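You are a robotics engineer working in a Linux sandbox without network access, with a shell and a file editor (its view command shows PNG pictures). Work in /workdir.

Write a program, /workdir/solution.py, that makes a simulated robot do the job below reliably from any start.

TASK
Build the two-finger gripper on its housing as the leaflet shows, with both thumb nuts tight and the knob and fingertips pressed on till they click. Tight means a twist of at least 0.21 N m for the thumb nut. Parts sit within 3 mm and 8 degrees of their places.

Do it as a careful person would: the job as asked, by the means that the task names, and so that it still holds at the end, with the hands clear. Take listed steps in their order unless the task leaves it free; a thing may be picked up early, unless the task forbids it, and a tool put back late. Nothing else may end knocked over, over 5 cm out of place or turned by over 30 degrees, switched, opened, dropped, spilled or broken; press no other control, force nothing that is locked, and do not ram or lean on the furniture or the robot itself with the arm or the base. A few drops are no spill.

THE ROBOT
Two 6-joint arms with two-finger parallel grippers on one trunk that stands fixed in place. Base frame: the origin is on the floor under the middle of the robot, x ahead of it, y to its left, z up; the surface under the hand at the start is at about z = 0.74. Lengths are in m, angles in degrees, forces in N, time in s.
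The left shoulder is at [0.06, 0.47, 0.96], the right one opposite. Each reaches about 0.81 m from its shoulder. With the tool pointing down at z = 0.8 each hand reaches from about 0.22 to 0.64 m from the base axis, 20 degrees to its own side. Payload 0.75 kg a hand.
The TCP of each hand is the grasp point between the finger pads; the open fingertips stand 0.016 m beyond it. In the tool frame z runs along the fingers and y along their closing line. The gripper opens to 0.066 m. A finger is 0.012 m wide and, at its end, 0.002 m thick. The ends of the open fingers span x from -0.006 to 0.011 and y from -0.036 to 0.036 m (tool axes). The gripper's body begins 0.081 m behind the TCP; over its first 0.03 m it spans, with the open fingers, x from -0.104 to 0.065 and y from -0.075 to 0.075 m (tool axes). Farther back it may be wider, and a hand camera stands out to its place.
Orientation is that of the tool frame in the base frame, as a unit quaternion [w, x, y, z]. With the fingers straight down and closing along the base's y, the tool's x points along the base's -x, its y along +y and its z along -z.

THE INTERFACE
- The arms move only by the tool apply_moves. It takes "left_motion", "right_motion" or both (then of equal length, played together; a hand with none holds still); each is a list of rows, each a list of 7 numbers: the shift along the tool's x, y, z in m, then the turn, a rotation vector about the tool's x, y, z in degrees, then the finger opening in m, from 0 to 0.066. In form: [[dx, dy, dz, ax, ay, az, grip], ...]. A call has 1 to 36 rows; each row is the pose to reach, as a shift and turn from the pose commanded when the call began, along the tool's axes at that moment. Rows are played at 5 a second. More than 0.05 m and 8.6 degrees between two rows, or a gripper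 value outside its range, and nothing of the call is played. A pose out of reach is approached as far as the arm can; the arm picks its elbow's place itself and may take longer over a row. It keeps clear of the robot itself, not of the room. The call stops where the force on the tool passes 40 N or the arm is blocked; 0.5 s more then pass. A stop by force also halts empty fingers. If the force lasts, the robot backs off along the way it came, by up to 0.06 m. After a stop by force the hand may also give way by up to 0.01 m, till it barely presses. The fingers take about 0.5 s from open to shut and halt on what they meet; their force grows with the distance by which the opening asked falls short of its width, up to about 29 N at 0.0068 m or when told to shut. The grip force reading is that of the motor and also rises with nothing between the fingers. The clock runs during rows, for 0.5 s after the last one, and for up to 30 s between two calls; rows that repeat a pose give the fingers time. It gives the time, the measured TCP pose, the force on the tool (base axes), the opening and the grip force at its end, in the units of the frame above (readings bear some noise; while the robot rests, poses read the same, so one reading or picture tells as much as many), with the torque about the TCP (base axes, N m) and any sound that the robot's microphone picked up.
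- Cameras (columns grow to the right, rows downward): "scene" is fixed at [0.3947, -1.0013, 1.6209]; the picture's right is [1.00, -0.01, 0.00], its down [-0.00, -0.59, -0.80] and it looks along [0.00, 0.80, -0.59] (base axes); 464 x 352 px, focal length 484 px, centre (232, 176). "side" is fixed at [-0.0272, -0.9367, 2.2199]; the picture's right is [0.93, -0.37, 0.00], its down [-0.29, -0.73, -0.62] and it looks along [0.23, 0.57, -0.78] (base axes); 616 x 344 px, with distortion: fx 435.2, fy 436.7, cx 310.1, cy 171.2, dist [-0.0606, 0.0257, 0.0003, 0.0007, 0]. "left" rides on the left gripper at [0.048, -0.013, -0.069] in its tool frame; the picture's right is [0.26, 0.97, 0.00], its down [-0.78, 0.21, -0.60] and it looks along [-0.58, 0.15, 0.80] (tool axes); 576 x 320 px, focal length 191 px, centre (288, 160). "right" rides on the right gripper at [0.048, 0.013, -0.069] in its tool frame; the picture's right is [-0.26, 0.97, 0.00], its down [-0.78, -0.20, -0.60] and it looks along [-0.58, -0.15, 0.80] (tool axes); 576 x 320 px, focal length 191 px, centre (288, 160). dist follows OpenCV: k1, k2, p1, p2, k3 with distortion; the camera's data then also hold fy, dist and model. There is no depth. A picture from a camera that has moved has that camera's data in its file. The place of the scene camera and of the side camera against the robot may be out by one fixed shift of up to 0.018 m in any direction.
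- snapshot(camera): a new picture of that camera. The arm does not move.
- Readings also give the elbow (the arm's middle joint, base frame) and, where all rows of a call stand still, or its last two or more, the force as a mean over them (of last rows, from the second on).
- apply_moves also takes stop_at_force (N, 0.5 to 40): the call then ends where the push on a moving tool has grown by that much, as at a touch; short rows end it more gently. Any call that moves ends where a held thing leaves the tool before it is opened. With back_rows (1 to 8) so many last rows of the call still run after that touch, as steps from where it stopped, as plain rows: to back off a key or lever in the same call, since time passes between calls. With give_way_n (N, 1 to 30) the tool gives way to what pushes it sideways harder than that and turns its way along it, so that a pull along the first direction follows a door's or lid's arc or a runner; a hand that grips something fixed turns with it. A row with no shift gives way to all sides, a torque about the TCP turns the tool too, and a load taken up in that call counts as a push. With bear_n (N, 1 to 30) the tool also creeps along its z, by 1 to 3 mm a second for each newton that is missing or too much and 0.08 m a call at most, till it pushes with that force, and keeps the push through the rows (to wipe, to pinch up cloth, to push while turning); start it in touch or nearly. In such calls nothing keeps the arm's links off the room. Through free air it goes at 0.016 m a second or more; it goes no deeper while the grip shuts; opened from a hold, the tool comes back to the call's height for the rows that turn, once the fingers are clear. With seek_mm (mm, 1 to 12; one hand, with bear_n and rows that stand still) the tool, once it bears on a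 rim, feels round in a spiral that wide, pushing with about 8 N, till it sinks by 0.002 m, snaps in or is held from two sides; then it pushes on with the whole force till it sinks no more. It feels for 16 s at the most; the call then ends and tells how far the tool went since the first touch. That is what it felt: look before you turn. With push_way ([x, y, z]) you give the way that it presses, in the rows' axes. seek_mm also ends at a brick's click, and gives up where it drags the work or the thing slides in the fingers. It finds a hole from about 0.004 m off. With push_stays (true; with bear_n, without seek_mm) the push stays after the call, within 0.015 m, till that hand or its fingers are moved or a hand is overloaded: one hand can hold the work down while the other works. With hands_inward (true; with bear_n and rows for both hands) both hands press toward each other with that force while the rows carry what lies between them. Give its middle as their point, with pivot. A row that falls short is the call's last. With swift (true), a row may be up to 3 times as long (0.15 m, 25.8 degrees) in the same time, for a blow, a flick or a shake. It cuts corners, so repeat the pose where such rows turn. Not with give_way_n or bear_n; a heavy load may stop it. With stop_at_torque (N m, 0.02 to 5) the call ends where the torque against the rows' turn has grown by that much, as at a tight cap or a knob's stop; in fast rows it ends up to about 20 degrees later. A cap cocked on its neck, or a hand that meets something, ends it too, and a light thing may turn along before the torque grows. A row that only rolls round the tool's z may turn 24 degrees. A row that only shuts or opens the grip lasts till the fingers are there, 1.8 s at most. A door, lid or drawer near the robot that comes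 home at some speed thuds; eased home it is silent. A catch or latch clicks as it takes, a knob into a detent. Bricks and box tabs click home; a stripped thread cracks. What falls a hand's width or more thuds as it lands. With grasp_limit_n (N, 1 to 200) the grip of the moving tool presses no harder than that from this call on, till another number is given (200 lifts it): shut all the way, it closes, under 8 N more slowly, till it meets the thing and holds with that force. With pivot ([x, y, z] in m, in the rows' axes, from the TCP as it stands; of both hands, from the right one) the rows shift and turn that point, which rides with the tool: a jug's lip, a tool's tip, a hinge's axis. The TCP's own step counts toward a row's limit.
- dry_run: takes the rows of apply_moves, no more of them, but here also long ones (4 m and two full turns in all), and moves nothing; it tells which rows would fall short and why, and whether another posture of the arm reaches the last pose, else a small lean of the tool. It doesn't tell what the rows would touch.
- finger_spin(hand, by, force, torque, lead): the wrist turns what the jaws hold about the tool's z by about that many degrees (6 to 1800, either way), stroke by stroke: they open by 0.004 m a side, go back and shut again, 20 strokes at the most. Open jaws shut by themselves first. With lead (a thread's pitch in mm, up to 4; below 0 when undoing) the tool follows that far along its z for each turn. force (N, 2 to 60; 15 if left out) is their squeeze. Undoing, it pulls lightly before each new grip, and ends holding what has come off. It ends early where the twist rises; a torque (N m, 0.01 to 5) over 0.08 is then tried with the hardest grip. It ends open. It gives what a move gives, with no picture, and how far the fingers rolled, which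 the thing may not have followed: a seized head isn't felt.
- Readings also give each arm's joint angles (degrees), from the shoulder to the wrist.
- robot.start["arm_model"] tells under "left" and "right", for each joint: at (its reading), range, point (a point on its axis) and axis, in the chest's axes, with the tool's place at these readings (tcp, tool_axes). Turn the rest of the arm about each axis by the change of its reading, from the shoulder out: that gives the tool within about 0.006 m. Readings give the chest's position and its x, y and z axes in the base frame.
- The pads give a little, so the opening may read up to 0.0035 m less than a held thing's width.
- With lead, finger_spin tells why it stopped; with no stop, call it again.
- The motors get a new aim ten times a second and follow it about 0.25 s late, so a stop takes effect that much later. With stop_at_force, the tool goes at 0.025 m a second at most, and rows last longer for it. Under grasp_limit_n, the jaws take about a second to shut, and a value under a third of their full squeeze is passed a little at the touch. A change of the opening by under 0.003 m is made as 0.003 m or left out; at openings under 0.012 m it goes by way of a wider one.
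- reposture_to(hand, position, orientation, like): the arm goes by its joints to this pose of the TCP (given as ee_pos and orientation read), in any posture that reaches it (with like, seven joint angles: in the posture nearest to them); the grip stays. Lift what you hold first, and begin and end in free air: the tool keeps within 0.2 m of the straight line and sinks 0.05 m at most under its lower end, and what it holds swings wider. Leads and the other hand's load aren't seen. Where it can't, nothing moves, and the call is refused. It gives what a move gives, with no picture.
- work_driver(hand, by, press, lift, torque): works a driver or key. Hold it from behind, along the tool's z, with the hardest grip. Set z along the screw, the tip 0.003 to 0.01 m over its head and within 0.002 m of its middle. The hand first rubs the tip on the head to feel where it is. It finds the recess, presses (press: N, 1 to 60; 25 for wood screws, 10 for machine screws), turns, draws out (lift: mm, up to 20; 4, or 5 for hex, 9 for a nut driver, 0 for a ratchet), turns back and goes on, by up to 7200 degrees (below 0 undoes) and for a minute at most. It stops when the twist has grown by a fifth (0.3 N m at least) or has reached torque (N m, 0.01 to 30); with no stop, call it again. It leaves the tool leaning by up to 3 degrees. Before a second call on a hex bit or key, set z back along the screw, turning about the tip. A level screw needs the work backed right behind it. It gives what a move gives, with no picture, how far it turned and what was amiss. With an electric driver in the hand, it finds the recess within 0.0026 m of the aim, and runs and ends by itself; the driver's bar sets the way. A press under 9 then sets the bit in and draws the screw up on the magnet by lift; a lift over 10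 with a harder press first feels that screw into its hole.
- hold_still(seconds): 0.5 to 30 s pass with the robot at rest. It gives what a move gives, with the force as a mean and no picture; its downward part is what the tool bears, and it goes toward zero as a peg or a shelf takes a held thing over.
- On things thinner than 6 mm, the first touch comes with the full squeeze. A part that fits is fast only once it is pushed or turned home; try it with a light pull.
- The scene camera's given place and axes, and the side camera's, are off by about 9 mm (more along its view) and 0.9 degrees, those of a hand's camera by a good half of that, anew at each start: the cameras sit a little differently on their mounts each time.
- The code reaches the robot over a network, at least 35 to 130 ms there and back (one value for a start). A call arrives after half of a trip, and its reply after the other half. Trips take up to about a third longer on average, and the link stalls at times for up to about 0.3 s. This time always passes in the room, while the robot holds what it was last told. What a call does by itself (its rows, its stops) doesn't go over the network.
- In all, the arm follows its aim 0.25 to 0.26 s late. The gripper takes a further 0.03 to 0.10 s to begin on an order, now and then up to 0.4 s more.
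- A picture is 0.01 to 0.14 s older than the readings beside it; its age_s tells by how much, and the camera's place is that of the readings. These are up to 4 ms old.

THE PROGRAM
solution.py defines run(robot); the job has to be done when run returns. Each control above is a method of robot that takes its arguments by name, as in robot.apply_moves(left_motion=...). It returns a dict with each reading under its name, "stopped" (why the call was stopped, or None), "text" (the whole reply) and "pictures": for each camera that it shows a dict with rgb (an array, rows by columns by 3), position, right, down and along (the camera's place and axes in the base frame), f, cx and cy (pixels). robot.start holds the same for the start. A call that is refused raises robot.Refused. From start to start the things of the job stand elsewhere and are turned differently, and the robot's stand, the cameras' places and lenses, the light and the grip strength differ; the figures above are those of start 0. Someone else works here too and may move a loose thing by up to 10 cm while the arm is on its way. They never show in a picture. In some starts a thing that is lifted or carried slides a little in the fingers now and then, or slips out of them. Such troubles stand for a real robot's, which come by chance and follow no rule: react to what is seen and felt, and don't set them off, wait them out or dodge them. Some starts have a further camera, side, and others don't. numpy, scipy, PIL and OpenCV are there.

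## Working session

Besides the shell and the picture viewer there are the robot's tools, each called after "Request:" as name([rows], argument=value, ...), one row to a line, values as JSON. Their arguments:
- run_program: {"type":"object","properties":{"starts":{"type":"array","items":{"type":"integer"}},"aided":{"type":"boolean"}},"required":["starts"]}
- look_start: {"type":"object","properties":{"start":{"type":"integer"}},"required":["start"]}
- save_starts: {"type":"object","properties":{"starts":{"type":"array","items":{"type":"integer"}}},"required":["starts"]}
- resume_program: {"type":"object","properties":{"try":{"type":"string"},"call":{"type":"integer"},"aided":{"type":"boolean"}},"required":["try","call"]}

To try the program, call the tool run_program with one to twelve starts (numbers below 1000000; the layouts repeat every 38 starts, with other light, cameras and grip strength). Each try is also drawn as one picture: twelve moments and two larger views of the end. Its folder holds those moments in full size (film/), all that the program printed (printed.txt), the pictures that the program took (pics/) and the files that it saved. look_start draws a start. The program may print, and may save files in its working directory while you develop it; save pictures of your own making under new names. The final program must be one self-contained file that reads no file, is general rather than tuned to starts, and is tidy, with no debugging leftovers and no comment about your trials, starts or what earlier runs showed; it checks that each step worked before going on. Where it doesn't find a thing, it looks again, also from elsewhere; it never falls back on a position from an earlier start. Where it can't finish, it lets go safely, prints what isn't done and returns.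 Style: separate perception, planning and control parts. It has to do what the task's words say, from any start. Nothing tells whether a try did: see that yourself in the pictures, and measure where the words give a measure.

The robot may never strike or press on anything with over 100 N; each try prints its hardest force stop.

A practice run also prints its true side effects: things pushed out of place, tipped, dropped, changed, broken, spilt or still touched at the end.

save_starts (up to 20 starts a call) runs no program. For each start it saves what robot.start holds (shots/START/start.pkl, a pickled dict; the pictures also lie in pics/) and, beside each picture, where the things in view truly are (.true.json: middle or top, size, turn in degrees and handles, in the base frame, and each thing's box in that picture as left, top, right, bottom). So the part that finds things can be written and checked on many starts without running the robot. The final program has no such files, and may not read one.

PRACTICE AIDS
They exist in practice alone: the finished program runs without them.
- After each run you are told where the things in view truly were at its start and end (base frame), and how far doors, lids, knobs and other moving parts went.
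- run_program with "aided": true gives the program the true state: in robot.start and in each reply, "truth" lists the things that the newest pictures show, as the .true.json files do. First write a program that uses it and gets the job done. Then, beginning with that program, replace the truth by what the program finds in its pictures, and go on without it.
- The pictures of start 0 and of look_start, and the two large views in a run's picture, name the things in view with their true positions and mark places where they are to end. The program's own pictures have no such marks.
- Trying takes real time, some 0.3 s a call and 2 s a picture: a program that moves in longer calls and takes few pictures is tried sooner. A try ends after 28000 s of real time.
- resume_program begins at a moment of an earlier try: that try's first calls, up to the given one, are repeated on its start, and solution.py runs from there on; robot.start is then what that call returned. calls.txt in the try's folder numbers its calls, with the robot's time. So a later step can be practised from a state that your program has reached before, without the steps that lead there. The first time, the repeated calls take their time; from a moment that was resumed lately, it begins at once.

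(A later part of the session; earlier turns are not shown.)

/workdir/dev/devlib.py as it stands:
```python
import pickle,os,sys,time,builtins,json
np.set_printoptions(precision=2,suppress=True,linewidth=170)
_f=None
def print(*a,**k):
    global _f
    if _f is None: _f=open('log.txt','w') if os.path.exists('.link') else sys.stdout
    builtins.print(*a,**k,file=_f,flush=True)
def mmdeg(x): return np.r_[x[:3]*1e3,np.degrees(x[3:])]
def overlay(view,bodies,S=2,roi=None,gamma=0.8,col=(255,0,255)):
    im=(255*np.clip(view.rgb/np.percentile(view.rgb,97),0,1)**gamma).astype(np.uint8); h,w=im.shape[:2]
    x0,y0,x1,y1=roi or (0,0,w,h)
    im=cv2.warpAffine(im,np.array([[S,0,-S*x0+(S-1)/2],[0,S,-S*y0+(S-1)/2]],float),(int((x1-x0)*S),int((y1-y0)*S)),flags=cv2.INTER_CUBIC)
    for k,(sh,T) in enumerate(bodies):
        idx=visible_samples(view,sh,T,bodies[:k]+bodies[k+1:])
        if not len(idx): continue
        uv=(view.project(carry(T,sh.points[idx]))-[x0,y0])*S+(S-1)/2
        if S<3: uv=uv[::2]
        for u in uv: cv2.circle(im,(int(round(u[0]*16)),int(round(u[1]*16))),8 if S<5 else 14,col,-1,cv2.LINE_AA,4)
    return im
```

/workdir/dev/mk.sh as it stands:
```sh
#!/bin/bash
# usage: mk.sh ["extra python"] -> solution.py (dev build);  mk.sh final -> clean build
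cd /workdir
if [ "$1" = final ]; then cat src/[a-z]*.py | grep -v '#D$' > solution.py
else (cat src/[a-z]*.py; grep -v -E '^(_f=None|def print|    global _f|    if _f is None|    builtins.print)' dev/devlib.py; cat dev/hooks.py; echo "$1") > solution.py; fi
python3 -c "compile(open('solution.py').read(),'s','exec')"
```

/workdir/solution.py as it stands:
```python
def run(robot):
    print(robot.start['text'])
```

```bash
cd /workdir; cat src/g_planning2.py; sed -n 326,366p src/j_job.py
```

```text
# ======================================================================================
# Planning: how to hold a part
# ======================================================================================

LEANS = (0, 8, -8, 15, -15, 22, -22, 29, -29, 36, -36, 43, -43)
CANTS = (0, 5, -5, 10, -10, 15, -15)
SKEWS = (0, 10, -10, 20, -20)
YAWS = range(0, 360, 15)
HOVER = 30 * MM


class Hold:
    """A tool pose in a part's frame, the fingers closing across one of its grips.

    With cant they don't close level, and with skew not square to the faces. Such holds reach farther but are less exact.
    """

    def __init__(self, grip, heading, lean, depth, cant=0, skew=0):
        self.lean, self.cant, self.skew, self.width = lean, cant, skew, grip.width * MM
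        R = axis_turn(2, heading + skew) @ axis_turn(0, cant) @ leaning(0, lean)
        along, side, askew = np.radians(np.abs([lean, cant, skew]))
        drop = (JAW_TIP * MM - PAD[2]) * np.cos(along) + 4.8 * MM * np.sin(along) + self.width / 2 * np.sin(side)
        self.local = frame(np.array([grip.x, grip.y, grip.top - depth]) * MM + drop * UP - R @ PAD, R)
        self.squared = frame(self.local[:3, 3], leaning(heading, lean))
        self.span = self.width / np.cos(askew) + (14 * np.tan(askew) + 0.7 * depth * np.tan(side)) * MM
        self.exact = not (cant or skew or grip.in_hole)
        self.cost = (grip.cost + (lean / 12) ** 2 + max(-lean, 0) / 10 + (cant / 6) ** 2 + (skew / 8) ** 2
                     + 0.4 * (grip.depths[0] - depth) + (not self.exact))
        self.possible = (self.span < 0.0605 and (not cant or depth - grip.width * np.sin(side) > 3.3)
                         and not (grip.in_hole and (skew or abs(lean) > 25)))

    def opening(self, gap):
        return min(self.span + 2 * gap, FULL_OPENING)


@functools.cache
def holds_of(kind, exact):
    """The exact holds of a kind of part, or all of them, the best first."""
    cants, skews = ((0,), (0,)) if exact or kind.period < 90 else (CANTS, SKEWS)
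    holds = [Hold(grip, heading, lean, depth, cant, skew) for grip in kind.grips for depth in grip.depths
             for heading in (grip.headings if kind.period > 180 else grip.headings[:1])
             for lean in LEANS for cant in cants for skew in skews]
    return sorted([hold for hold in holds if hold.possible and (hold.exact or not exact)], key=lambda hold: hold.cost)


def alike(kind, T):
    """The poses that can't be told from T."""
    step = kind.period or 15
    return np.array([T @ about_z(a) for a in np.arange(0, 359, step)])


def posture_cost(side, tools, rise):
    """How awkward tool poses are, with room to rise above them; infinite where they can't be reached."""
    cost = np.zeros(len(tools))
    for T in (tools, raised(tools, rise)):
        q = backward(side, T)
        limit = np.minimum(q - JOINT_LOW, JOINT_HIGH - q)[:, [0, 1, 3, 4, 5]].min(1)
        spare = REACH - wrist_distance(side, T)
        now = (6 * np.clip(1 - spare / 0.05, 0, 1) ** 3 + 3 * np.clip(1 - limit / 20, 0, 1) ** 2 + 4 * np.maximum(3.5 - limit, 0)
               + (q[:, 3] / 60) ** 2 + (q[:, 5] / 150) ** 2)
        cost = np.maximum(cost, np.where((spare > 0) & (limit > 0.5) & (q[:, 2] < JOINT_HIGH[2] - 5), now, np.inf))
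    return cost


def best_stance(side, hold, poses, obstacles, gap, rise, bound=np.inf):
    """Of a part's alike poses, the one at which a hold is best taken or let go, and its cost."""
    tools = poses @ hold.local
    costs = posture_cost(side, tools, rise)
    points, margins = hand_points(hold.opening(gap))
    best = bound, None
    for k in np.argsort(costs):
        if costs[k] >= best[0]:
            break
        room = obstacles.clearance([raised(tools[k], h) for h in (0, 0.012, 0.03)], points, margins, 5 * MM)
        cost = costs[k] + 0.25 * (5 - room / MM) ** 2
        if room > 0.7 * MM and cost < best[0]:
            best = cost, poses[k]
    return best if best[1] is not None else (np.inf, None)


class Transfer:
    """One arm taking a part with one hold from one pose to another."""

    def __init__(self, cost, side, hold, start, goal):
        self.cost, self.side, self.hold, self.start, self.goal = cost, side, hold, start, goal


def plan_transfer(kind, starts, goals, rise, obstacles, failed=()):
    """The best single transfer from any of the starts to any of the goals, or None. It shuns the likes of those that failed."""
    best, bound = None, np.inf
    for hold in holds_of(kind, True):
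        for side in SHOULDERS:
            cost = hold.cost + 2 * sum((old.side, old.hold.lean) == (side, hold.lean) for old in failed)
            if posture_cost(side, goals @ hold.local, rise).min() + cost >= bound:
                continue
            take, start = best_stance(side, hold, starts, obstacles, 6 * MM, HOVER, bound - cost)
            if start is not None:
                put, goal = best_stance(side, hold, goals, obstacles, 2.5 * MM, rise, bound - cost - take)
                if goal is not None:
                    bound = cost + take + put
                    best = Transfer(bound, side, hold, start, goal)
    return best


def free_spots(kind, obstacles, table):
    """Poses for standing a part on the table, by place and yaw, and how crowded each is; infinite where there is no room."""
    pitch, low, high = 4 * MM, kind.shape.low / MM, kind.shape.high / MM
    grid = level_grid(0.1, 0.7, -0.56, 0.56, pitch)[..., :2]
    room = np.minimum(obstacles.level_distance(grid), 4 * (grid[..., 0] - max(table[0] if table else 0.27, 0.2) - 0.012))
    poses = np.tile([about_z(yaw) for yaw in YAWS], (17 * 43, 1, 1, 1))
    poses[..., :3, 3] = level_grid(0.24, 0.56, -0.42, 0.42, 0.02).reshape(-1, 1, 3) + TABLE * UP
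    foot = box_points(low[0], high[0], low[1], high[1], 0, 0, 12)[:, :2] * MM
    cells = np.round((foot @ poses[..., :2, :2].swapaxes(-1, -2) + poses[..., None, :2, 3] - grid[0, 0]) / pitch).astype(int)
    room = room[cells[..., 0], cells[..., 1]].min(-1)
    usable = (room > 12 * MM).any(1)
    return poses[usable], np.where(room > 12 * MM, 5 * np.clip(1 - room / 0.06, 0, 1) ** 2, np.inf)[usable]


def spot_costs(side, hold, spots):
    poses, crowding = spots
    return posture_cost(side, (poses @ hold.local).reshape(-1, 4, 4), HOVER).reshape(crowding.shape) + crowding


def plan_set_down(side, hold, spots, obstacles, height=4 * MM):
    """A roomy place, and a way round, at which a held part can be brought within height of the table. None if there is none."""
    poses = spots[0].reshape(-1, 4, 4)
    costs = spot_costs(side, hold, spots).ravel() + 4 * np.linalg.norm(poses[:, :2, 3] - [0.4, 0], axis=1)
    for k in [k for k in np.argsort(costs)[:1500:7] if np.isfinite(costs[k])]:
        if best_stance(side, hold, raised(poses[k:k + 1], height), obstacles, 6 * MM, HOVER)[1] is not None:
            return poses[k]
    return None


def best_holds(holds, poses, obstacles, gap, rise):
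    """For each arm, the few holds that suit a part best at any of these poses, as transfers that go nowhere."""
    found, tools = [], (poses @ np.array([hold.local for hold in holds])[:, None]).reshape(-1, 4, 4)
    for side in SHOULDERS:
        least = posture_cost(side, tools, rise).reshape(len(holds), -1).min(1) + [hold.cost for hold in holds]
        options, bound = [], np.inf
        for k in np.argsort(least):
            if least[k] >= bound or len(options) == 8:
                break
            cost, pose = best_stance(side, holds[k], poses, obstacles, gap, rise, bound - holds[k].cost)
            if pose is not None:
                options.append(Transfer(cost + holds[k].cost, side, holds[k], pose, pose))
                bound = min(bound, options[-1].cost + 4)
        found += sorted(options, key=lambda o: o.cost + o.hold.cost)[:4]
    return sorted(found, key=lambda o: o.cost)


def ways_to_take(kind, pose, obstacles):
    return best_holds(holds_of(kind, False), alike(kind, pose), obstacles, 6 * MM, HOVER)


def plan_removal(kind, pose, spots, obstacles):
    """A transfer of a part to a roomy place, or None."""
    for take in ways_to_take(kind, pose, obstacles):
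        take.goal = plan_set_down(take.side, take.hold, spots, obstacles)
        if take.goal is not None:
            return take
    return None


def plan_relay(kind, takes, puts, spots, obstacles):
    """The best spot on the table for passing a part from one of the takes to one of the puts, as two transfers, or None."""
    turns = round(kind.period / 15) if kind.period > 90 else 1
    tables = [np.array([spot_costs(leg.side, leg.hold, spots).reshape(len(spots[0]), -1, turns).min(1).ravel()
                        + leg.cost + leg.hold.cost for leg in legs]) for legs in (takes, puts)]
    least = tables[0].min(0) + tables[1].min(0)

    def end(legs, costs, spot):
        for k in [k for k in np.argsort(costs)[:8] if np.isfinite(costs[k])]:
            cost, pose = best_stance(legs[k].side, legs[k].hold, alike(kind, spot), obstacles, 6 * MM, HOVER)
            if pose is not None:
                return costs[k], Transfer(legs[k].cost + cost, legs[k].side, legs[k].hold, legs[k].start, pose)
        return np.inf, None

    best, bound = None, np.inf
    for k in np.argsort(least)[:400]:
        if least[k] >= bound - 1:
            break
        spot = spots[0][k // turns, k % turns]
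        first, down = end(takes, tables[0][:, k], spot)
        second, up = end(puts, tables[1][:, k], spot) if down else (np.inf, None)
        if first + second < bound:
            best, bound = (down, Transfer(up.cost, up.side, up.hold, up.goal, up.start)), first + second
    return best


def plan_staging(kind, pose, spots, goals, rise, obstacles):
    """Two transfers by way of a spot on the table, or None. Where need be, the second only brings the part nearer its goal."""
    takes, puts = ways_to_take(kind, pose, obstacles), best_holds(holds_of(kind, True), goals, obstacles, 2.5 * MM, rise)
    if not takes or not puts or not len(spots[0]):
        return None
    legs = plan_relay(kind, takes, puts, spots, obstacles)
    if legs or {leg.side for leg in takes} & {leg.side for leg in puts}:
        return legs
    far = [hold for hold in holds_of(kind, False) if not hold.skew and hold.cant % 10 == 0]
    takes += [take for hold in far for take in best_holds([hold], alike(kind, pose), obstacles, 6 * MM, HOVER)]
    puts = [Transfer(hold.cost, puts[0].side, hold, goals[0], goals[0]) for hold in far]
    return plan_relay(kind, takes, puts, spots, obstacles)


def lying_holds(kind, pose):
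    """The holds that keep the hand clear of the table while a part lies on it toppled."""
    holds = []
    for grip in kind.grips:
        for heading, lean in [(h, a) for h in grip.headings for a in (*range(-29, -151, -7), *range(43, 151, 7))]:
            hold = Hold(grip, heading, lean, grip.depths[0] + 6 * (abs(lean) > 65))
            tool = pose @ hold.local
            lift = max(TABLE + 1.5 * MM - carry(tool, hand_points(hold.opening(6 * MM))[0])[:, 2].min(), 0)
            if lift < 4.5 * MM and abs(tool[2, 1]) < 0.42 and not grip.in_hole:
                hold.local, hold.cost = inverse(pose) @ raised(tool, lift), grip.cost + lift / MM + (min(abs(lean), 65) / 25) ** 2
                holds.append(hold)
    return holds


def plan_standing_up(kind, side, hold, spots, obstacles):
    """A pose at which a part in a steeply leaning hold stands, or so nearly that it settles upright when let go, or None."""
    def rocked(tilt):
        return hold.local @ frame(PAD, axis_turn(1, np.sign(hold.lean) * tilt)) @ frame(-PAD) @ inverse(hold.local)

    for tilt in range(0, 43, 7):
        lower, higher = (kind.centre_height(rocked(1.25 * tilt + more)[:3, :3]) for more in (0, 1))
        if abs(hold.lean) - tilt < 58 and lower < higher:
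            eased = copy.copy(hold)
            eased.local = rocked(tilt) @ hold.local
            spot = plan_set_down(side, eased, spots, obstacles)
            if spot is not None:
                return spot @ rocked(tilt)
    return None


def plan_righting(kind, pose, obstacles, table):
    """A transfer that stands a toppled part up, else one that lays it where that can be done. None if there is none."""
    holds, spots = lying_holds(kind, pose), free_spots(kind, obstacles, table)
    ends = [Transfer(hold.cost, side, hold, pose, plan_standing_up(kind, side, hold, spots, obstacles))
            for hold in holds for side in SHOULDERS]
    takes = [copy.copy(end) for end in ends]
    for take in takes:
        take.cost += best_stance(take.side, take.hold, pose[None], obstacles, 6 * MM, HOVER)[0]
    takes = [take for take in takes if np.isfinite(take.cost)]
    direct, ends = ([leg for leg in legs if leg.goal is not None] for legs in (takes, ends))
    if direct or not takes or not ends:
        return min(direct, key=lambda leg: leg.cost + tilt_of(leg.goal) / 2, default=None)
    rest = frame(-np.r_[carry(pose, kind.shape.middle)[:2], TABLE]) @ pose
    lying = Kind(kind.name, 360, [solid.moved(rest) for solid in kind.shape.solids])
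    places, crowding = free_spots(lying, obstacles, table)
    legs = plan_relay(lying, takes, ends, (places @ rest, crowding), obstacles)
    return legs and legs[0]


def hinders(body, kind, legs):
    """Whether a body stands in the way of these transfers."""
    obstacles = Obstacles([body])
    return any(obstacles.clearance([raised(pose @ leg.hold.local, h) for h in (0, 0.012, 0.03)],
                                   *hand_points(leg.hold.opening(6 * MM))) < 0.7 * MM
               for leg in legs for pose in (leg.start, leg.goal)
               ) or obstacles.level_distance(carry(legs[0].goal, kind.shape.points)[:, :2]).min() < 13 * MM


def plan_press(top, obstacles):
    """The arm, its tool pose and the point of its shut fingers for pressing straight down on a point. None if there is none."""
    options = []
    for lean in LEANS:
        point = np.array([3.7 + 4.8 * np.sign(lean), 0, JAW_TIP]) * MM
        tools = np.array([frame(top - R @ point, R) for R in (leaning(heading, lean) for heading in range(0, 360, 15))])
        for side in SHOULDERS:
            options += [(cost + (lean / 10) ** 2, side, T, point) for cost, T in zip(posture_cost(side, tools, HOVER), tools)]
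    for cost, side, T, point in sorted(options, key=lambda o: o[0]):
        if np.isfinite(cost) and obstacles.clearance(T, *hand_points(0)) > 3 * MM:
            return side, T, point
    return None
            if not parts:
                raise Setback(f"the {seat.kind.name} was not found")
            early = self.shut_in(seat)
            part, self.plan, direct = (*early, False) if early else self.choose(seat, parts, rise)
            note('INSTALL' if direct else 'MOVE', part.kind.name, self.plan.side, 'lean', self.plan.hold.lean, 'cant', self.plan.hold.cant, self.plan.hold.skew, 'w', self.plan.hold.width, 'cost %.1f' % self.plan.cost, 't %.0f' % cell.arms[self.plan.side].reply['time']) #D
            arm = take(cell, part, self.plan)
            if direct:
                return arm, part, self.plan.goal
            set_down(cell, arm, part, self.plan.goal)
        raise Setback(f"the {seat.kind.name} could not be taken to its place")

    def put_away(self, arm, part):
        """Stands the held part on the table; one that has swung far in the fingers, as nearly upright as the hand can."""
        hold, spots = copy.copy(self.plan.hold), self.spots(part)
        swing = twist_between(part.local, inverse(hold.squared), PAD) * [0, 0, 0, 1, 1, 1]
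        for height, share in itertools.product((4 * MM, 9 * MM, 20 * MM), (0, 0.3, 0.6, 1)):
            hold.local = inverse(twisted(part.local, share * swing, PAD))
            pose = plan_set_down(arm.side, hold, spots, self.cell.obstacles(), height)
            if pose is not None:
                return set_down(self.cell, self.cell.use(arm.side), part, pose @ hold.local @ part.local)
        raise Setback(f"there is no room to put the {part.kind.name} down")

    def loose(self):
        return [t for t in self.scene.things if t.parent is None and t.kind.grips and not t.lost and tilt_of(t.pose()) < 30]

    def choose(self, seat, parts, rise):
        """The next transfer: of a part to its seat, else to a spot that suits better, else of a thing that is in the way."""
        cell, kind, goals = self.cell, seat.kind, self.goals(seat)
        options, fallen = [], [part for part in parts if tilt_of(part.pose()) > 30]
        for part in fallen:
            plan = plan_righting(kind, part.pose(), cell.obstacles([part]), self.scene.table)
            if plan:
                return part, plan, False
        parts = [part for part in parts if part not in fallen]
        for part in parts:
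            plan = plan_transfer(kind, alike(kind, part.pose()), goals, rise, cell.obstacles([part]), self.failed)
            options += [(plan.cost, part, plan, True)] if plan else []
        for part in parts if not options or min(o[0] for o in options) > 11 else ():
            legs = plan_staging(kind, part.pose(), self.spots(part), goals, rise, cell.obstacles([part]))
            if legs:
                options.append((max(leg.cost + leg.hold.cost for leg in legs) + 4, part, legs[0], False))
```

```bash
cd /workdir; for s in 29 35 37 58 59 60 61 66 69 70 71 72; do echo "$s: $(grep -o 'tighten [0-9.-]*' runs/040_start$s/log.txt | tr '\n' ' ') | $(grep -o 'OVERHANG [0-9.-]*' runs/040_start$s/log.txt | cut -c10- | tr '\n' ' ') | clicks $(grep -c 'call.*heard.*snap' runs/040_start$s/log.txt) | $(grep 'call.*heard' runs/040_start$s/log.txt | grep -v snap | cut -c1-80 | tr '\n' ';')"; done; dev/mk.sh final; python3 dev/lint.py all | grep -v 'unused local' | head; awk 'length>130' solution.py | wc -l; wc -l solution.py; grep -n -E "note\(|record\(|checkpoint|open\(|pickle|truth" solution.py
```

```text
29: tighten 0.39 tighten 0.32  | -0.3 -0.3  | clicks 3 | 
35: tighten 0.31 tighten 0.34  | 0.8 -0.1  | clicks 3 | 
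37: tighten 0.32 tighten 0.34  | -0.3 1.0  | clicks 3 | 
58: tighten 0.30 tighten 0.37  | 1.4 -0.4  | clicks 3 | 
59: tighten 0.29 tighten 0.32  | 0.3 -0.0  | clicks 3 | 
60: tighten 0.33 tighten 0.31  | -0.9 -0.4  | clicks 3 | 
61: tighten 0.36 tighten 0.31  | -1.2 -0.8  | clicks 3 | 
66: tighten 0.33 tighten 0.32  | 0.3 -0.7  | clicks 3 | 
69: tighten 0.29 tighten 0.34  | 0.1 -1.5  | clicks 3 | 
70: tighten 0.29 tighten 0.35  | -0.5 -0.7  | clicks 3 | 
71: tighten 0.34 tighten 0.33  | 1.5 0.2  | clicks 3 | 
72: tighten 0.34 tighten 0.32  | 0.3 -0.5  | clicks 3 | 
unknown attrs ['AIM', 'DOUBT', 'FAINT', 'GAP', 'GLARE_DISCOUNT', 'JOINT_DOUBT', 'JOINT_DRIFT', 'JOINT_FLEX', 'Refused', 'SCALES', 'STIFFNESS', 'TIGHT', 'TREMOR', 'TREMOR_TRAVEL', 'apply_moves', 'as_matrix', 'as_quat', 'as_rotvec', 'cache', 'from_matrix', 'from_quat', 'product', 'reposture_to', 'snapshot']
0
2761 solution.py
```

```bash
cd /workdir; rm -rf /tmp/src_042; cp -r src /tmp/src_042; cp solution.py /tmp/final_042.py; df -h /workdir | tail -1; free -m | head -2
```

```text
/dev/vda        252G   13G   69G  16% /
               total        used        free      shared  buff/cache   available
Mem:            3984         416        3518          13         311        3567
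```

Request:
run_program(starts=[44,45,62,63,64,65,67,68,73,74,75,76])

```text
start 44: the program ran to its end; ended at 1420 s after 1089 calls; force stops 0; side effects: none; picture: runs/042_start44/film.png
truly, at the start (base frame, m): gripper housing middle [0.454, 0.13, 0.792], turned -85.0 degrees; motor middle [0.313, 0.387, 0.772], turned 123.0 degrees; driver board middle [0.448, 0.519, 0.756], turned 148.0 degrees; capacitor middle [0.343, 0.323, 0.756], turned 168.0 degrees; rack guide middle [0.43, 0.337, 0.755], turned -111.0 degrees; gripper cover middle [0.569, 0.383, 0.744], turned 74.0 degrees; pinion middle [0.547, -0.156, 0.76], turned 158.0 degrees; guide bush middle [0.551, 0.064, 0.748], turned 93.0 degrees; dowel pin middle [0.285, -0.017, 0.753], turned -32.0 degrees; toothed rack middle [0.434, -0.088, 0.76], turned 81.0 degrees; thick washer middle [0.304, 0.093, 0.766], turned -88.0 degrees; gripper finger middle [0.638, 0.061, 0.772], turned 13.0 degrees; dowel pin middle [0.36, 0.13, 0.753], turned 11.0 degrees; toothed rack middle [0.544, -0.305, 0.76], turned 108.0 degrees; thick washer middle [0.306, 0.047, 0.766], turned -88.0 degrees; gripper finger middle [0.525, -0.084, 0.772], turned -13.0 degrees
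truly, at the end (base frame, m): gripper housing middle [0.453, 0.13, 0.792], turned -86.0 degrees; motor middle [0.453, 0.13, 0.799], turned 83.0 degrees; driver board middle [0.45, 0.161, 0.79], turned 94.0 degrees; capacitor middle [0.456, 0.1, 0.79], turned 128.0 degrees; rack guide middle [0.454, 0.13, 0.809], turned 94.0 degrees; gripper cover middle [0.453, 0.13, 0.828], turned -86.0 degrees; pinion middle [0.453, 0.13, 0.831], turned -111.0 degrees; guide bush middle [0.453, 0.13, 0.833], turned 80.0 degrees; toothed rack middle [0.446, 0.13, 0.831], turned 95.0 degrees; thick washer middle [0.458, 0.067, 0.834], turned -56.0 degrees; gripper finger middle [0.451, 0.156, 0.866], turned 95.0 degrees; toothed rack middle [0.461, 0.132, 0.831], turned -86.0 degrees; thick washer middle [0.448, 0.193, 0.834], turned -70.0 degrees; gripper finger middle [0.456, 0.106, 0.866], turned -86.0 degrees; pinion knob middle [0.453, 0.13, 0.85], turned 121.0 degrees; thumb nut middle [0.458, 0.067, 0.848], turned -6.0 degrees
The gripper is built; the thumb nuts took 0.35 and 0.31 N m.

start 45: the program ran to its end; ended at 1513 s after 1131 calls; force stops 0; side effects: none; picture: runs/042_start45/film.png
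truly, at the start (base frame, m): gripper housing middle [0.499, -0.081, 0.792], turned -88.0 degrees; motor middle [0.356, -0.151, 0.772], turned -147.0 degrees; driver board middle [0.545, 0.36, 0.756], turned 18.0 degrees; capacitor middle [0.658, 0.105, 0.756], turned 99.0 degrees; rack guide middle [0.355, 0.227, 0.755], turned -96.0 degrees; gripper cover middle [0.526, 0.206, 0.744], turned -179.0 degrees; pinion middle [0.548, -0.242, 0.76], turned 91.0 degrees; guide bush middle [0.466, -0.221, 0.748], turned 33.0 degrees; dowel pin middle [0.455, 0.333, 0.753], turned 169.0 degrees; toothed rack middle [0.489, 0.077, 0.76], turned 112.0 degrees; thick washer middle [0.359, -0.03, 0.766], turned -88.0 degrees; gripper finger middle [0.633, -0.132, 0.772], turned 3.0 degrees; dowel pin middle [0.558, 0.075, 0.753], turned -154.0 degrees; toothed rack middle [0.438, -0.353, 0.76], turned -133.0 degrees; thick washer middle [0.361, -0.076, 0.766], turned -88.0 degrees; gripper finger middle [0.442, -0.278, 0.772], turned -179.0 degrees
truly, at the end (base frame, m): gripper housing middle [0.498, -0.081, 0.792], turned -88.0 degrees; motor middle [0.499, -0.081, 0.799], turned -143.0 degrees; driver board middle [0.498, -0.05, 0.79], turned 91.0 degrees; capacitor middle [0.5, -0.111, 0.79], turned 97.0 degrees; rack guide middle [0.498, -0.081, 0.809], turned -88.0 degrees; gripper cover middle [0.498, -0.081, 0.828], turned 92.0 degrees; pinion middle [0.498, -0.081, 0.831], turned 114.0 degrees; guide bush middle [0.499, -0.081, 0.833], turned 50.0 degrees; dowel pin middle [0.482, -0.132, 0.794], turned 41.0 degrees; toothed rack middle [0.491, -0.081, 0.831], turned 92.0 degrees; thick washer middle [0.497, -0.018, 0.834], turned -58.0 degrees; gripper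 finger middle [0.498, -0.056, 0.866], turned 92.0 degrees; toothed rack middle [0.506, -0.082, 0.831], turned -88.0 degrees; thick washer middle [0.5, -0.144, 0.834], turned -133.0 degrees; gripper finger middle [0.5, -0.106, 0.866], turned -88.0 degrees; pinion knob middle [0.498, -0.081, 0.85], turned 157.0 degrees
The gripper is built; the thumb nuts took 0.33 and 0.33 N m.

start 62: the program ran to its end; ended at 1386 s after 1054 calls; force stops 0; side effects: none; picture: runs/042_start62/film.png
truly, at the start (base frame, m): gripper housing middle [0.454, -0.043, 0.792], turned -87.0 degrees; motor middle [0.602, -0.009, 0.772], turned -6.0 degrees; driver board middle [0.354, -0.024, 0.756], turned -2.0 degrees; capacitor middle [0.427, 0.266, 0.756], turned 0.0 degrees; rack guide middle [0.577, 0.312, 0.755], turned -108.0 degrees; gripper cover middle [0.385, 0.138, 0.744], turned 163.0 degrees; pinion middle [0.446, -0.294, 0.76], turned -48.0 degrees; guide bush middle [0.304, -0.223, 0.748], turned 12.0 degrees; dowel pin middle [0.546, -0.168, 0.753], turned -94.0 degrees; toothed rack middle [0.398, -0.405, 0.76], turned 32.0 degrees; thick washer middle [0.302, -0.089, 0.766], turned -88.0 degrees; gripper finger middle [0.234, -0.1, 0.772], turned 98.0 degrees; dowel pin middle [0.306, 0.046, 0.753], turned -153.0 degrees; toothed rack middle [0.528, -0.24, 0.76], turned 94.0 degrees; thick washer middle [0.304, -0.135, 0.766], turned -88.0 degrees; gripper finger middle [0.347, -0.204, 0.772], turned -91.0 degrees
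truly, at the end (base frame, m): gripper housing middle [0.454, -0.043, 0.792], turned -87.0 degrees; driver board middle [0.453, -0.012, 0.79], turned 93.0 degrees; rack guide middle [0.454, -0.042, 0.809], turned 93.0 degrees; gripper cover middle [0.454, -0.042, 0.828], turned -87.0 degrees; pinion middle [0.454, -0.043, 0.831], turned -35.0 degrees; guide bush middle [0.454, -0.043, 0.833], turned 89.0 degrees; dowel pin middle [0.439, -0.093, 0.794], turned -151.0 degrees; toothed rack middle [0.461, -0.043, 0.831], turned -87.0 degrees; thick washer middle [0.457, -0.105, 0.834], turned -102.0 degrees; gripper finger middle [0.453, -0.019, 0.866], turned 92.0 degrees; dowel pin middle [0.469, 0.008, 0.794], turned -136.0 degrees; toothed rack middle [0.447, -0.044, 0.831], turned 92.0 degrees; thick washer middle [0.45, 0.02, 0.834], turned -42.0 degrees; gripper finger middle [0.455, -0.068, 0.866], turned -87.0 degrees; pinion knob middle [0.454, -0.043, 0.85], turned 94.0 degrees; thumb nut middle [0.451, 0.02, 0.848], turned 72.0 degrees
Setback with the rack guide: the rack guide is not where it was.
The gripper is built; the thumb nuts took 0.29 and 0.32 N m.

start 63: the program ran to its end; ended at 1288 s after 972 calls; force stops 0; side effects: none; picture: runs/042_start63/film.png
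truly, at the start (base frame, m): gripper housing middle [0.374, 0.121, 0.792], turned -80.0 degrees; motor middle [0.354, -0.044, 0.772], turned -31.0 degrees; driver board middle [0.232, 0.392, 0.756], turned -105.0 degrees; capacitor middle [0.345, 0.271, 0.756], turned -169.0 degrees; rack guide middle [0.376, 0.444, 0.755], turned 107.0 degrees; gripper cover middle [0.533, 0.32, 0.744], turned -88.0 degrees; pinion middle [0.25, -0.053, 0.76], turned 2.0 degrees; guide bush middle [0.228, -0.242, 0.748], turned -18.0 degrees; dowel pin middle [0.42, 0.288, 0.753], turned 68.0 degrees; toothed rack middle [0.204, 0.09, 0.76], turned 88.0 degrees; thick washer middle [0.265, 0.083, 0.766], turned -89.0 degrees; gripper finger middle [0.485, -0.061, 0.772], turned 118.0 degrees; dowel pin middle [0.306, 0.301, 0.753], turned -142.0 degrees; toothed rack middle [0.397, -0.179, 0.76], turned 45.0 degrees; thick washer middle [0.266, 0.037, 0.766], turned -89.0 degrees; gripper finger middle [0.41, -0.07, 0.772], turned 97.0 degrees
truly, at the end (base frame, m): gripper housing middle [0.374, 0.121, 0.792], turned -81.0 degrees; driver board middle [0.369, 0.151, 0.79], turned -81.0 degrees; capacitor middle [0.378, 0.091, 0.79], turned 155.0 degrees; rack guide middle [0.374, 0.121, 0.809], turned 99.0 degrees; gripper cover middle [0.373, 0.12, 0.828], turned -81.0 degrees; pinion middle [0.374, 0.121, 0.831], turned -2.0 degrees; toothed rack middle [0.381, 0.123, 0.831], turned -81.0 degrees; thick washer middle [0.384, 0.059, 0.834], turned -81.0 degrees; gripper finger middle [0.37, 0.145, 0.866], turned 99.0 degrees; toothed rack middle [0.367, 0.119, 0.831], turned 99.0 degrees; thick washer middle [0.363, 0.183, 0.834], turned -66.0 degrees; gripper finger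 middle [0.378, 0.097, 0.866], turned -81.0 degrees; pinion knob middle [0.374, 0.121, 0.85], turned 161.0 degrees; thumb nut middle [0.384, 0.058, 0.848], turned 177.0 degrees; fingertip middle [0.377, 0.104, 0.897], turned 99.0 degrees; thumb nut middle [0.364, 0.183, 0.848], turned -174.0 degrees
The gripper is built; the thumb nuts took 0.32 and 0.44 N m.

start 64: the program ran to its end; ended at 1450 s after 1199 calls; force stops 0; side effects: none; picture: runs/042_start64/film.png
truly, at the start (base frame, m): gripper housing middle [0.494, -0.067, 0.792], turned -88.0 degrees; motor middle [0.613, -0.164, 0.772], turned 113.0 degrees; driver board middle [0.318, 0.142, 0.756], turned -143.0 degrees; capacitor middle [0.509, 0.063, 0.756], turned -155.0 degrees; rack guide middle [0.402, 0.355, 0.755], turned 0.0 degrees; gripper cover middle [0.577, 0.287, 0.744], turned -174.0 degrees; pinion middle [0.405, 0.146, 0.76], turned -42.0 degrees; guide bush middle [0.471, -0.438, 0.748], turned -164.0 degrees; dowel pin middle [0.29, -0.051, 0.753], turned 8.0 degrees; toothed rack middle [0.584, 0.122, 0.76], turned -82.0 degrees; thick washer middle [0.404, -0.059, 0.766], turned -89.0 degrees; gripper finger middle [0.573, -0.323, 0.772], turned 88.0 degrees; dowel pin middle [0.468, 0.25, 0.753], turned -67.0 degrees; toothed rack middle [0.431, -0.245, 0.76], turned -86.0 degrees; thick washer middle [0.405, -0.105, 0.766], turned -89.0 degrees; gripper finger middle [0.601, 0.029, 0.772], turned 151.0 degrees
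truly, at the end (base frame, m): gripper housing middle [0.492, -0.068, 0.792], turned -88.0 degrees; motor middle [0.491, -0.067, 0.799], turned 144.0 degrees; driver board middle [0.49, -0.037, 0.79], turned 91.0 degrees; capacitor middle [0.493, -0.097, 0.79], turned -167.0 degrees; rack guide middle [0.492, -0.067, 0.809], turned -88.0 degrees; gripper cover middle [0.492, -0.067, 0.828], turned 92.0 degrees; pinion middle [0.491, -0.067, 0.831], turned -166.0 degrees; guide bush middle [0.491, -0.067, 0.833], turned -163.0 degrees; dowel pin middle [0.476, -0.118, 0.794], turned -79.0 degrees; toothed rack middle [0.484, -0.067, 0.831], turned 93.0 degrees; thick washer middle [0.489, -0.004, 0.834], turned -73.0 degrees; gripper finger middle [0.494, -0.091, 0.866], turned -88.0 degrees; dowel pin middle [0.508, -0.017, 0.794], turned 175.0 degrees; toothed rack middle [0.5, -0.066, 0.831], turned -88.0 degrees; thick washer middle [0.495, -0.13, 0.834], turned -73.0 degrees; gripper finger middle [0.49, -0.041, 0.866], turned 92.0 degrees
The gripper is built; the thumb nuts took 0.37 and 0.38 N m.

start 65: the program ran to its end; ended at 1408 s after 1059 calls; force stops 0; side effects: none; picture: runs/042_start65/film.png
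truly, at the start (base frame, m): gripper housing middle [0.426, -0.07, 0.792], turned 81.0 degrees; motor middle [0.528, -0.153, 0.772], turned 76.0 degrees; driver board middle [0.268, 0.289, 0.756], turned -117.0 degrees; capacitor middle [0.339, 0.329, 0.756], turned 64.0 degrees; rack guide middle [0.401, 0.202, 0.755], turned 40.0 degrees; gripper cover middle [0.621, 0.249, 0.744], turned 133.0 degrees; pinion middle [0.656, -0.426, 0.76], turned -149.0 degrees; guide bush middle [0.296, -0.201, 0.748], turned 54.0 degrees; dowel pin middle [0.514, -0.094, 0.753], turned -72.0 degrees; toothed rack middle [0.629, -0.247, 0.76], turned -102.0 degrees; thick washer middle [0.281, -0.029, 0.766], turned -99.0 degrees; gripper finger middle [0.454, -0.298, 0.772], turned -95.0 degrees; dowel pin middle [0.596, -0.139, 0.753], turned 143.0 degrees; toothed rack middle [0.461, -0.481, 0.76], turned 139.0 degrees; thick washer middle [0.274, -0.074, 0.766], turned -99.0 degrees; gripper finger middle [0.375, -0.223, 0.772], turned 127.0 degrees
truly, at the end (base frame, m): gripper housing middle [0.422, -0.07, 0.792], turned 84.0 degrees; motor middle [0.423, -0.07, 0.799], turned 100.0 degrees; driver board middle [0.419, -0.101, 0.79], turned -96.0 degrees; capacitor middle [0.426, -0.041, 0.79], turned -92.0 degrees; rack guide middle [0.423, -0.07, 0.809], turned 84.0 degrees; gripper cover middle [0.423, -0.07, 0.828], turned 84.0 degrees; pinion middle [0.423, -0.07, 0.831], turned -96.0 degrees; guide bush middle [0.423, -0.07, 0.833], turned 69.0 degrees; toothed rack middle [0.43, -0.071, 0.831], turned -96.0 degrees; thick washer middle [0.43, -0.007, 0.834], turned -112.0 degrees; gripper finger middle [0.42, -0.095, 0.866], turned -96.0 degrees; dowel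 pin middle [0.399, -0.118, 0.794], turned 16.0 degrees; toothed rack middle [0.416, -0.069, 0.831], turned 84.0 degrees; thick washer middle [0.415, -0.133, 0.834], turned -127.0 degrees; gripper finger middle [0.426, -0.045, 0.866], turned 84.0 degrees; pinion knob middle [0.423, -0.07, 0.85], turned -6.0 degrees
The gripper is built; the thumb nuts took 0.35 and 0.34 N m.

start 67: the program ran to its end; ended at 1293 s after 1059 calls; force stops 0; side effects: none; picture: runs/042_start67/film.png
truly, at the start (base frame, m): gripper housing middle [0.452, -0.144, 0.792], turned 87.0 degrees; motor middle [0.366, -0.28, 0.772], turned 54.0 degrees; driver board middle [0.302, -0.17, 0.756], turned -46.0 degrees; capacitor middle [0.5, 0.115, 0.756], turned -127.0 degrees; rack guide middle [0.592, 0.238, 0.755], turned 166.0 degrees; gripper cover middle [0.606, 0.057, 0.744], turned -27.0 degrees; pinion middle [0.433, -0.421, 0.76], turned -91.0 degrees; guide bush middle [0.492, -0.01, 0.748], turned -162.0 degrees; dowel pin middle [0.3, -0.115, 0.753], turned 146.0 degrees; toothed rack middle [0.467, -0.324, 0.76], turned -49.0 degrees; thick washer middle [0.36, -0.119, 0.766], turned -90.0 degrees; gripper finger middle [0.755, -0.424, 0.772], turned -91.0 degrees; dowel pin middle [0.419, 0.026, 0.753], turned -26.0 degrees; toothed rack middle [0.562, -0.391, 0.76], turned -52.0 degrees; thick washer middle [0.36, -0.165, 0.766], turned -90.0 degrees; gripper finger middle [0.638, -0.33, 0.772], turned -161.0 degrees
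truly, at the end (base frame, m): gripper housing middle [0.451, -0.144, 0.792], turned 87.0 degrees; motor middle [0.451, -0.144, 0.799], turned 82.0 degrees; driver board middle [0.45, -0.175, 0.79], turned -93.0 degrees; capacitor middle [0.453, -0.114, 0.79], turned -160.0 degrees; rack guide middle [0.452, -0.144, 0.809], turned -93.0 degrees; gripper cover middle [0.451, -0.144, 0.828], turned 87.0 degrees; pinion middle [0.451, -0.144, 0.831], turned -67.0 degrees; guide bush middle [0.452, -0.144, 0.833], turned 134.0 degrees; dowel pin middle [0.472, -0.095, 0.794], turned 52.0 degrees; toothed rack middle [0.459, -0.143, 0.831], turned -94.0 degrees; thick washer middle [0.448, -0.207, 0.834], turned -93.0 degrees; gripper finger middle [0.45, -0.168, 0.866], turned -94.0 degrees; dowel pin middle [0.431, -0.193, 0.794], turned -164.0 degrees; toothed rack middle [0.444, -0.143, 0.831], turned 87.0 degrees; thick washer middle [0.455, -0.081, 0.834], turned -124.0 degrees; gripper finger middle [0.453, -0.119, 0.866], turned 87.0 degrees
Setback with the pinion: the pinion slipped out of the fingers.
The gripper is built; the thumb nuts took 0.30 and 0.31 N m.

start 68: the program ran to its end; ended at 1301 s after 965 calls; force stops 0; side effects: none; picture: runs/042_start68/film.png
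truly, at the start (base frame, m): gripper housing middle [0.38, -0.067, 0.792], turned 110.0 degrees; motor middle [0.515, -0.094, 0.772], turned 3.0 degrees; driver board middle [0.523, 0.046, 0.756], turned 167.0 degrees; capacitor middle [0.283, 0.084, 0.756], turned 153.0 degrees; rack guide middle [0.4, 0.121, 0.755], turned 175.0 degrees; gripper cover middle [0.434, 0.326, 0.744], turned -73.0 degrees; pinion middle [0.244, -0.2, 0.76], turned 103.0 degrees; guide bush middle [0.571, -0.211, 0.748], turned -36.0 degrees; dowel pin middle [0.56, -0.111, 0.753], turned -2.0 degrees; toothed rack middle [0.482, -0.326, 0.76], turned 75.0 degrees; thick washer middle [0.23, -0.028, 0.766], turned -85.0 degrees; gripper finger middle [0.499, -0.242, 0.772], turned -17.0 degrees; dowel pin middle [0.517, -0.027, 0.753], turned -23.0 degrees; toothed rack middle [0.42, -0.45, 0.76], turned -136.0 degrees; thick washer middle [0.234, -0.074, 0.766], turned -85.0 degrees; gripper finger middle [0.296, -0.263, 0.772], turned 19.0 degrees
truly, at the end (base frame, m): gripper housing middle [0.378, -0.068, 0.792], turned 111.0 degrees; motor middle [0.378, -0.068, 0.799], turned 39.0 degrees; driver board middle [0.388, -0.097, 0.79], turned 111.0 degrees; rack guide middle [0.378, -0.068, 0.809], turned 110.0 degrees; gripper cover middle [0.378, -0.067, 0.828], turned -69.0 degrees; pinion middle [0.378, -0.068, 0.831], turned -19.0 degrees; guide bush middle [0.378, -0.068, 0.833], turned 14.0 degrees; dowel pin middle [0.377, -0.015, 0.794], turned 109.0 degrees; toothed rack middle [0.371, -0.07, 0.831], turned 111.0 degrees; thick washer middle [0.4, -0.127, 0.834], turned 125.0 degrees; gripper finger middle [0.386, -0.091, 0.866], turned -70.0 degrees; dowel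 pin middle [0.379, -0.121, 0.794], turned -138.0 degrees; toothed rack middle [0.384, -0.065, 0.831], turned -69.0 degrees; thick washer middle [0.355, -0.009, 0.834], turned 140.0 degrees; gripper finger middle [0.368, -0.044, 0.866], turned 111.0 degrees; pinion knob middle [0.378, -0.068, 0.85], turned 78.0 degrees
Setback with the driver board: the driver board has shifted too far in the fingers.
The gripper is built; the thumb nuts took 0.30 and 0.34 N m.

start 73: the program ran to its end; ended at 1372 s after 1070 calls; force stops 0; side effects: none; picture: runs/042_start73/film.png
truly, at the start (base frame, m): gripper housing middle [0.388, 0.148, 0.792], turned -105.0 degrees; motor middle [0.508, 0.134, 0.772], turned 0.0 degrees; driver board middle [0.2, 0.404, 0.756], turned -78.0 degrees; capacitor middle [0.51, 0.184, 0.756], turned -57.0 degrees; rack guide middle [0.315, 0.491, 0.755], turned -143.0 degrees; gripper cover middle [0.511, 0.345, 0.744], turned 140.0 degrees; pinion middle [0.201, 0.095, 0.76], turned -71.0 degrees; guide bush middle [0.429, -0.202, 0.748], turned 28.0 degrees; dowel pin middle [0.56, 0.156, 0.753], turned -114.0 degrees; toothed rack middle [0.259, -0.228, 0.76], turned 166.0 degrees; thick washer middle [0.277, 0.149, 0.766], turned -89.0 degrees; gripper finger middle [0.263, 0.04, 0.772], turned -164.0 degrees; dowel pin middle [0.371, -0.147, 0.753], turned -96.0 degrees; toothed rack middle [0.563, -0.095, 0.76], turned -57.0 degrees; thick washer middle [0.278, 0.103, 0.766], turned -89.0 degrees; gripper finger middle [0.354, -0.028, 0.772], turned -35.0 degrees
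truly, at the end (base frame, m): gripper housing middle [0.388, 0.148, 0.792], turned -105.0 degrees; motor middle [0.388, 0.148, 0.799], turned -45.0 degrees; driver board middle [0.396, 0.177, 0.79], turned -105.0 degrees; capacitor middle [0.38, 0.119, 0.79], turned -118.0 degrees; rack guide middle [0.388, 0.148, 0.809], turned 75.0 degrees; gripper cover middle [0.388, 0.147, 0.828], turned 75.0 degrees; pinion middle [0.388, 0.147, 0.831], turned -133.0 degrees; guide bush middle [0.389, 0.147, 0.833], turned 31.0 degrees; dowel pin middle [0.357, 0.104, 0.794], turned -128.0 degrees; toothed rack middle [0.395, 0.144, 0.831], turned -105.0 degrees; thick washer middle [0.372, 0.087, 0.834], turned -76.0 degrees; gripper finger middle [0.382, 0.122, 0.866], turned -105.0 degrees; dowel pin middle [0.419, 0.191, 0.794], turned 144.0 degrees; toothed rack middle [0.382, 0.15, 0.831], turned 75.0 degrees; thick washer middle [0.405, 0.208, 0.834], turned -105.0 degrees; gripper finger middle [0.396, 0.171, 0.866], turned 75.0 degrees
The gripper is built; the thumb nuts took 0.37 and 0.29 N m.

start 74: the program ran to its end; ended at 1321 s after 979 calls; force stops 0; side effects: none; picture: runs/042_start74/film.png
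truly, at the start (base frame, m): gripper housing middle [0.395, 0.051, 0.792], turned -87.0 degrees; motor middle [0.357, -0.139, 0.772], turned 1.0 degrees; driver board middle [0.437, 0.347, 0.756], turned 107.0 degrees; capacitor middle [0.402, 0.407, 0.756], turned 35.0 degrees; rack guide middle [0.307, 0.197, 0.755], turned 3.0 degrees; gripper cover middle [0.497, 0.281, 0.744], turned 5.0 degrees; pinion middle [0.421, -0.148, 0.76], turned -44.0 degrees; guide bush middle [0.492, 0.01, 0.748], turned -37.0 degrees; dowel pin middle [0.536, 0.165, 0.753], turned 84.0 degrees; toothed rack middle [0.245, -0.126, 0.76], turned 61.0 degrees; thick washer middle [0.256, 0.038, 0.766], turned -91.0 degrees; gripper finger middle [0.33, -0.208, 0.772], turned 135.0 degrees; dowel pin middle [0.251, 0.311, 0.753], turned -136.0 degrees; toothed rack middle [0.516, -0.288, 0.76], turned -103.0 degrees; thick washer middle [0.254, -0.008, 0.766], turned -91.0 degrees; gripper finger middle [0.495, -0.102, 0.772], turned 62.0 degrees
truly, at the end (base frame, m): gripper housing middle [0.394, 0.05, 0.792], turned -88.0 degrees; motor middle [0.394, 0.05, 0.799], turned 47.0 degrees; driver board middle [0.392, 0.081, 0.79], turned 92.0 degrees; capacitor middle [0.395, 0.021, 0.79], turned -38.0 degrees; rack guide middle [0.394, 0.05, 0.809], turned -88.0 degrees; gripper cover middle [0.394, 0.05, 0.828], turned -88.0 degrees; guide bush middle [0.393, 0.05, 0.833], turned -18.0 degrees; toothed rack middle [0.387, 0.049, 0.831], turned 92.0 degrees; thick washer middle [0.396, -0.013, 0.834], turned -118.0 degrees; gripper finger middle [0.395, 0.027, 0.866], turned -87.0 degrees; thick washer middle [0.392, 0.113, 0.834], turned -73.0 degrees; gripper finger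 middle [0.394, 0.074, 0.866], turned 93.0 degrees; pinion knob middle [0.394, 0.05, 0.85], turned -93.0 degrees; thumb nut middle [0.396, -0.013, 0.848], turned 110.0 degrees; fingertip middle [0.395, 0.034, 0.897], turned 93.0 degrees; thumb nut middle [0.391, 0.113, 0.848], turned -50.0 degrees
The gripper is built; the thumb nuts took 0.41 and 0.30 N m.

start 75: the program ran to its end; ended at 1397 s after 1115 calls; force stops 0; side effects: none; picture: runs/042_start75/film.png
truly, at the start (base frame, m): gripper housing middle [0.461, -0.05, 0.792], turned -94.0 degrees; motor middle [0.306, 0.299, 0.772], turned -155.0 degrees; driver board middle [0.311, 0.098, 0.756], turned -167.0 degrees; capacitor middle [0.365, 0.139, 0.756], turned 19.0 degrees; rack guide middle [0.462, 0.226, 0.755], turned 74.0 degrees; gripper cover middle [0.609, 0.177, 0.744], turned 58.0 degrees; pinion middle [0.596, -0.368, 0.76], turned -34.0 degrees; guide bush middle [0.254, -0.037, 0.748], turned 102.0 degrees; dowel pin middle [0.356, 0.336, 0.753], turned 95.0 degrees; toothed rack middle [0.363, -0.38, 0.76], turned 171.0 degrees; thick washer middle [0.31, -0.173, 0.766], turned -92.0 degrees; gripper finger middle [0.557, 0.051, 0.772], turned -45.0 degrees; dowel pin middle [0.464, -0.326, 0.753], turned 46.0 degrees; toothed rack middle [0.616, -0.155, 0.76], turned -100.0 degrees; thick washer middle [0.308, -0.219, 0.766], turned -92.0 degrees; gripper finger middle [0.526, -0.348, 0.772], turned 81.0 degrees
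truly, at the end (base frame, m): gripper housing middle [0.462, -0.05, 0.792], turned -94.0 degrees; motor middle [0.462, -0.049, 0.799], turned -83.0 degrees; rack guide middle [0.462, -0.049, 0.809], turned 86.0 degrees; gripper cover middle [0.462, -0.05, 0.828], turned -94.0 degrees; pinion middle [0.462, -0.05, 0.831], turned -15.0 degrees; guide bush middle [0.462, -0.05, 0.833], turned 40.0 degrees; dowel pin middle [0.483, -0.001, 0.794], turned -28.0 degrees; toothed rack middle [0.469, -0.05, 0.831], turned -93.0 degrees; thick washer middle [0.465, 0.013, 0.834], turned -20.0 degrees; gripper finger middle [0.463, -0.026, 0.866], turned 86.0 degrees; dowel pin middle [0.44, -0.098, 0.794], turned 163.0 degrees; thick washer middle [0.457, -0.112, 0.834], turned -124.0 degrees; gripper finger middle [0.461, -0.075, 0.866], turned -93.0 degrees; pinion knob middle [0.462, -0.05, 0.85], turned 14.0 degrees; thumb nut middle [0.457, -0.112, 0.848], turned -114.0 degrees; fingertip middle [0.461, -0.068, 0.897], turned -93.0 degrees
The gripper is built; the thumb nuts took 0.33 and 0.34 N m.

start 76: the program ran to its end; ended at 1298 s after 1047 calls; force stops 0; side effects: none; picture: runs/042_start76/film.png
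truly, at the start (base frame, m): gripper housing middle [0.418, 0.128, 0.792], turned -162.0 degrees; motor middle [0.27, 0.315, 0.772], turned 71.0 degrees; driver board middle [0.555, 0.332, 0.756], turned -167.0 degrees; capacitor middle [0.235, 0.185, 0.756], turned 51.0 degrees; rack guide middle [0.313, 0.436, 0.755], turned -145.0 degrees; gripper cover middle [0.472, 0.342, 0.744], turned -115.0 degrees; pinion middle [0.43, -0.168, 0.76], turned -56.0 degrees; guide bush middle [0.463, -0.274, 0.748], turned 49.0 degrees; dowel pin middle [0.244, 0.126, 0.753], turned 17.0 degrees; toothed rack middle [0.606, -0.286, 0.76], turned -117.0 degrees; thick washer middle [0.268, -0.019, 0.766], turned -94.0 degrees; gripper finger middle [0.205, 0.042, 0.772], turned -136.0 degrees; toothed rack middle [0.292, -0.247, 0.76], turned 130.0 degrees; thick washer middle [0.265, -0.065, 0.766], turned -94.0 degrees; gripper finger middle [0.492, 0.002, 0.772], turned 168.0 degrees; pinion knob middle [0.402, -0.073, 0.746], turned 102.0 degrees
truly, at the end (base frame, m): gripper housing middle [0.417, 0.129, 0.792], turned -162.0 degrees; motor middle [0.416, 0.129, 0.799], turned 88.0 degrees; driver board middle [0.446, 0.138, 0.79], turned -162.0 degrees; capacitor middle [0.389, 0.12, 0.79], turned -172.0 degrees; rack guide middle [0.416, 0.129, 0.809], turned -162.0 degrees; gripper cover middle [0.416, 0.129, 0.828], turned -162.0 degrees; pinion middle [0.417, 0.129, 0.831], turned -9.0 degrees; guide bush middle [0.416, 0.129, 0.833], turned 143.0 degrees; dowel pin middle [0.47, 0.127, 0.794], turned -87.0 degrees; toothed rack middle [0.415, 0.136, 0.831], turned 17.0 degrees; thick washer middle [0.357, 0.11, 0.834], turned -88.0 degrees; gripper finger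 middle [0.393, 0.121, 0.866], turned -162.0 degrees; toothed rack middle [0.418, 0.121, 0.831], turned -162.0 degrees; gripper finger middle [0.441, 0.136, 0.866], turned 17.0 degrees; pinion knob middle [0.417, 0.129, 0.85], turned 133.0 degrees; thumb nut middle [0.477, 0.148, 0.848], turned -57.0 degrees
Setback with the cover: the cover is not where it was.
The gripper is built; the thumb nuts took 0.31 and 0.32 N m.
```

```bash
cd /workdir; ls runs/042_start44/film runs/042_start44 | head -40; python3 -c "
from PIL import Image; import glob
for f in sorted(glob.glob('runs/042_start44/film/*'))[-3:]+['runs/042_start44/film.png']: print(f,Image.open(f).size)"; ls runs/042_start44/pics | tail -4; cat dev/lastpics.py
```

```text
runs/042_start44:
calls.txt
film
film.png
pics
printed.txt
solution.py

runs/042_start44/film:
00_0s.png
01_34s.png
02_77s.png
03_164s.png
04_231s.png
05_319s.png
06_492s.png
07_679s.png
08_895s.png
09_1056s.png
10_1237s.png
11_1420s.png
runs/042_start44/film/09_1056s.png (640, 400)
runs/042_start44/film/10_1237s.png (640, 400)
runs/042_start44/film/11_1420s.png (640, 400)
runs/042_start44/film.png (1280, 1000)
997_left.json
997_left.png
999_left.json
999_left.png
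import glob,sys,numpy as np,cv2
run,a,b=sys.argv[1],int(sys.argv[2]),int(sys.argv[3]); roi=eval(sys.argv[4]); S=float(sys.argv[5]); cols=int(sys.argv[6])
fs=sorted(glob.glob('/workdir/runs/%s/pics/*.png'%run),key=lambda f:int(f.split('/')[-1].split('_')[0]))[a:b or None]
ims=[cv2.resize(cv2.imread(f)[roi[1]:roi[3],roi[0]:roi[2]],None,fx=S,fy=S,interpolation=cv2.INTER_CUBIC if S>1 else cv2.INTER_AREA) for f in fs]
for f,i in zip(fs,ims): cv2.putText(i,f.split('/')[-1][:-4],(2,12),0,0.45,(0,0,255),1)
ims+=[0*ims[0]]*(-len(ims)%cols)
cv2.imwrite('/workdir/v/m.png',np.vstack([np.hstack(ims[i:i+cols]) for i in range(0,len(ims),cols)]))
```

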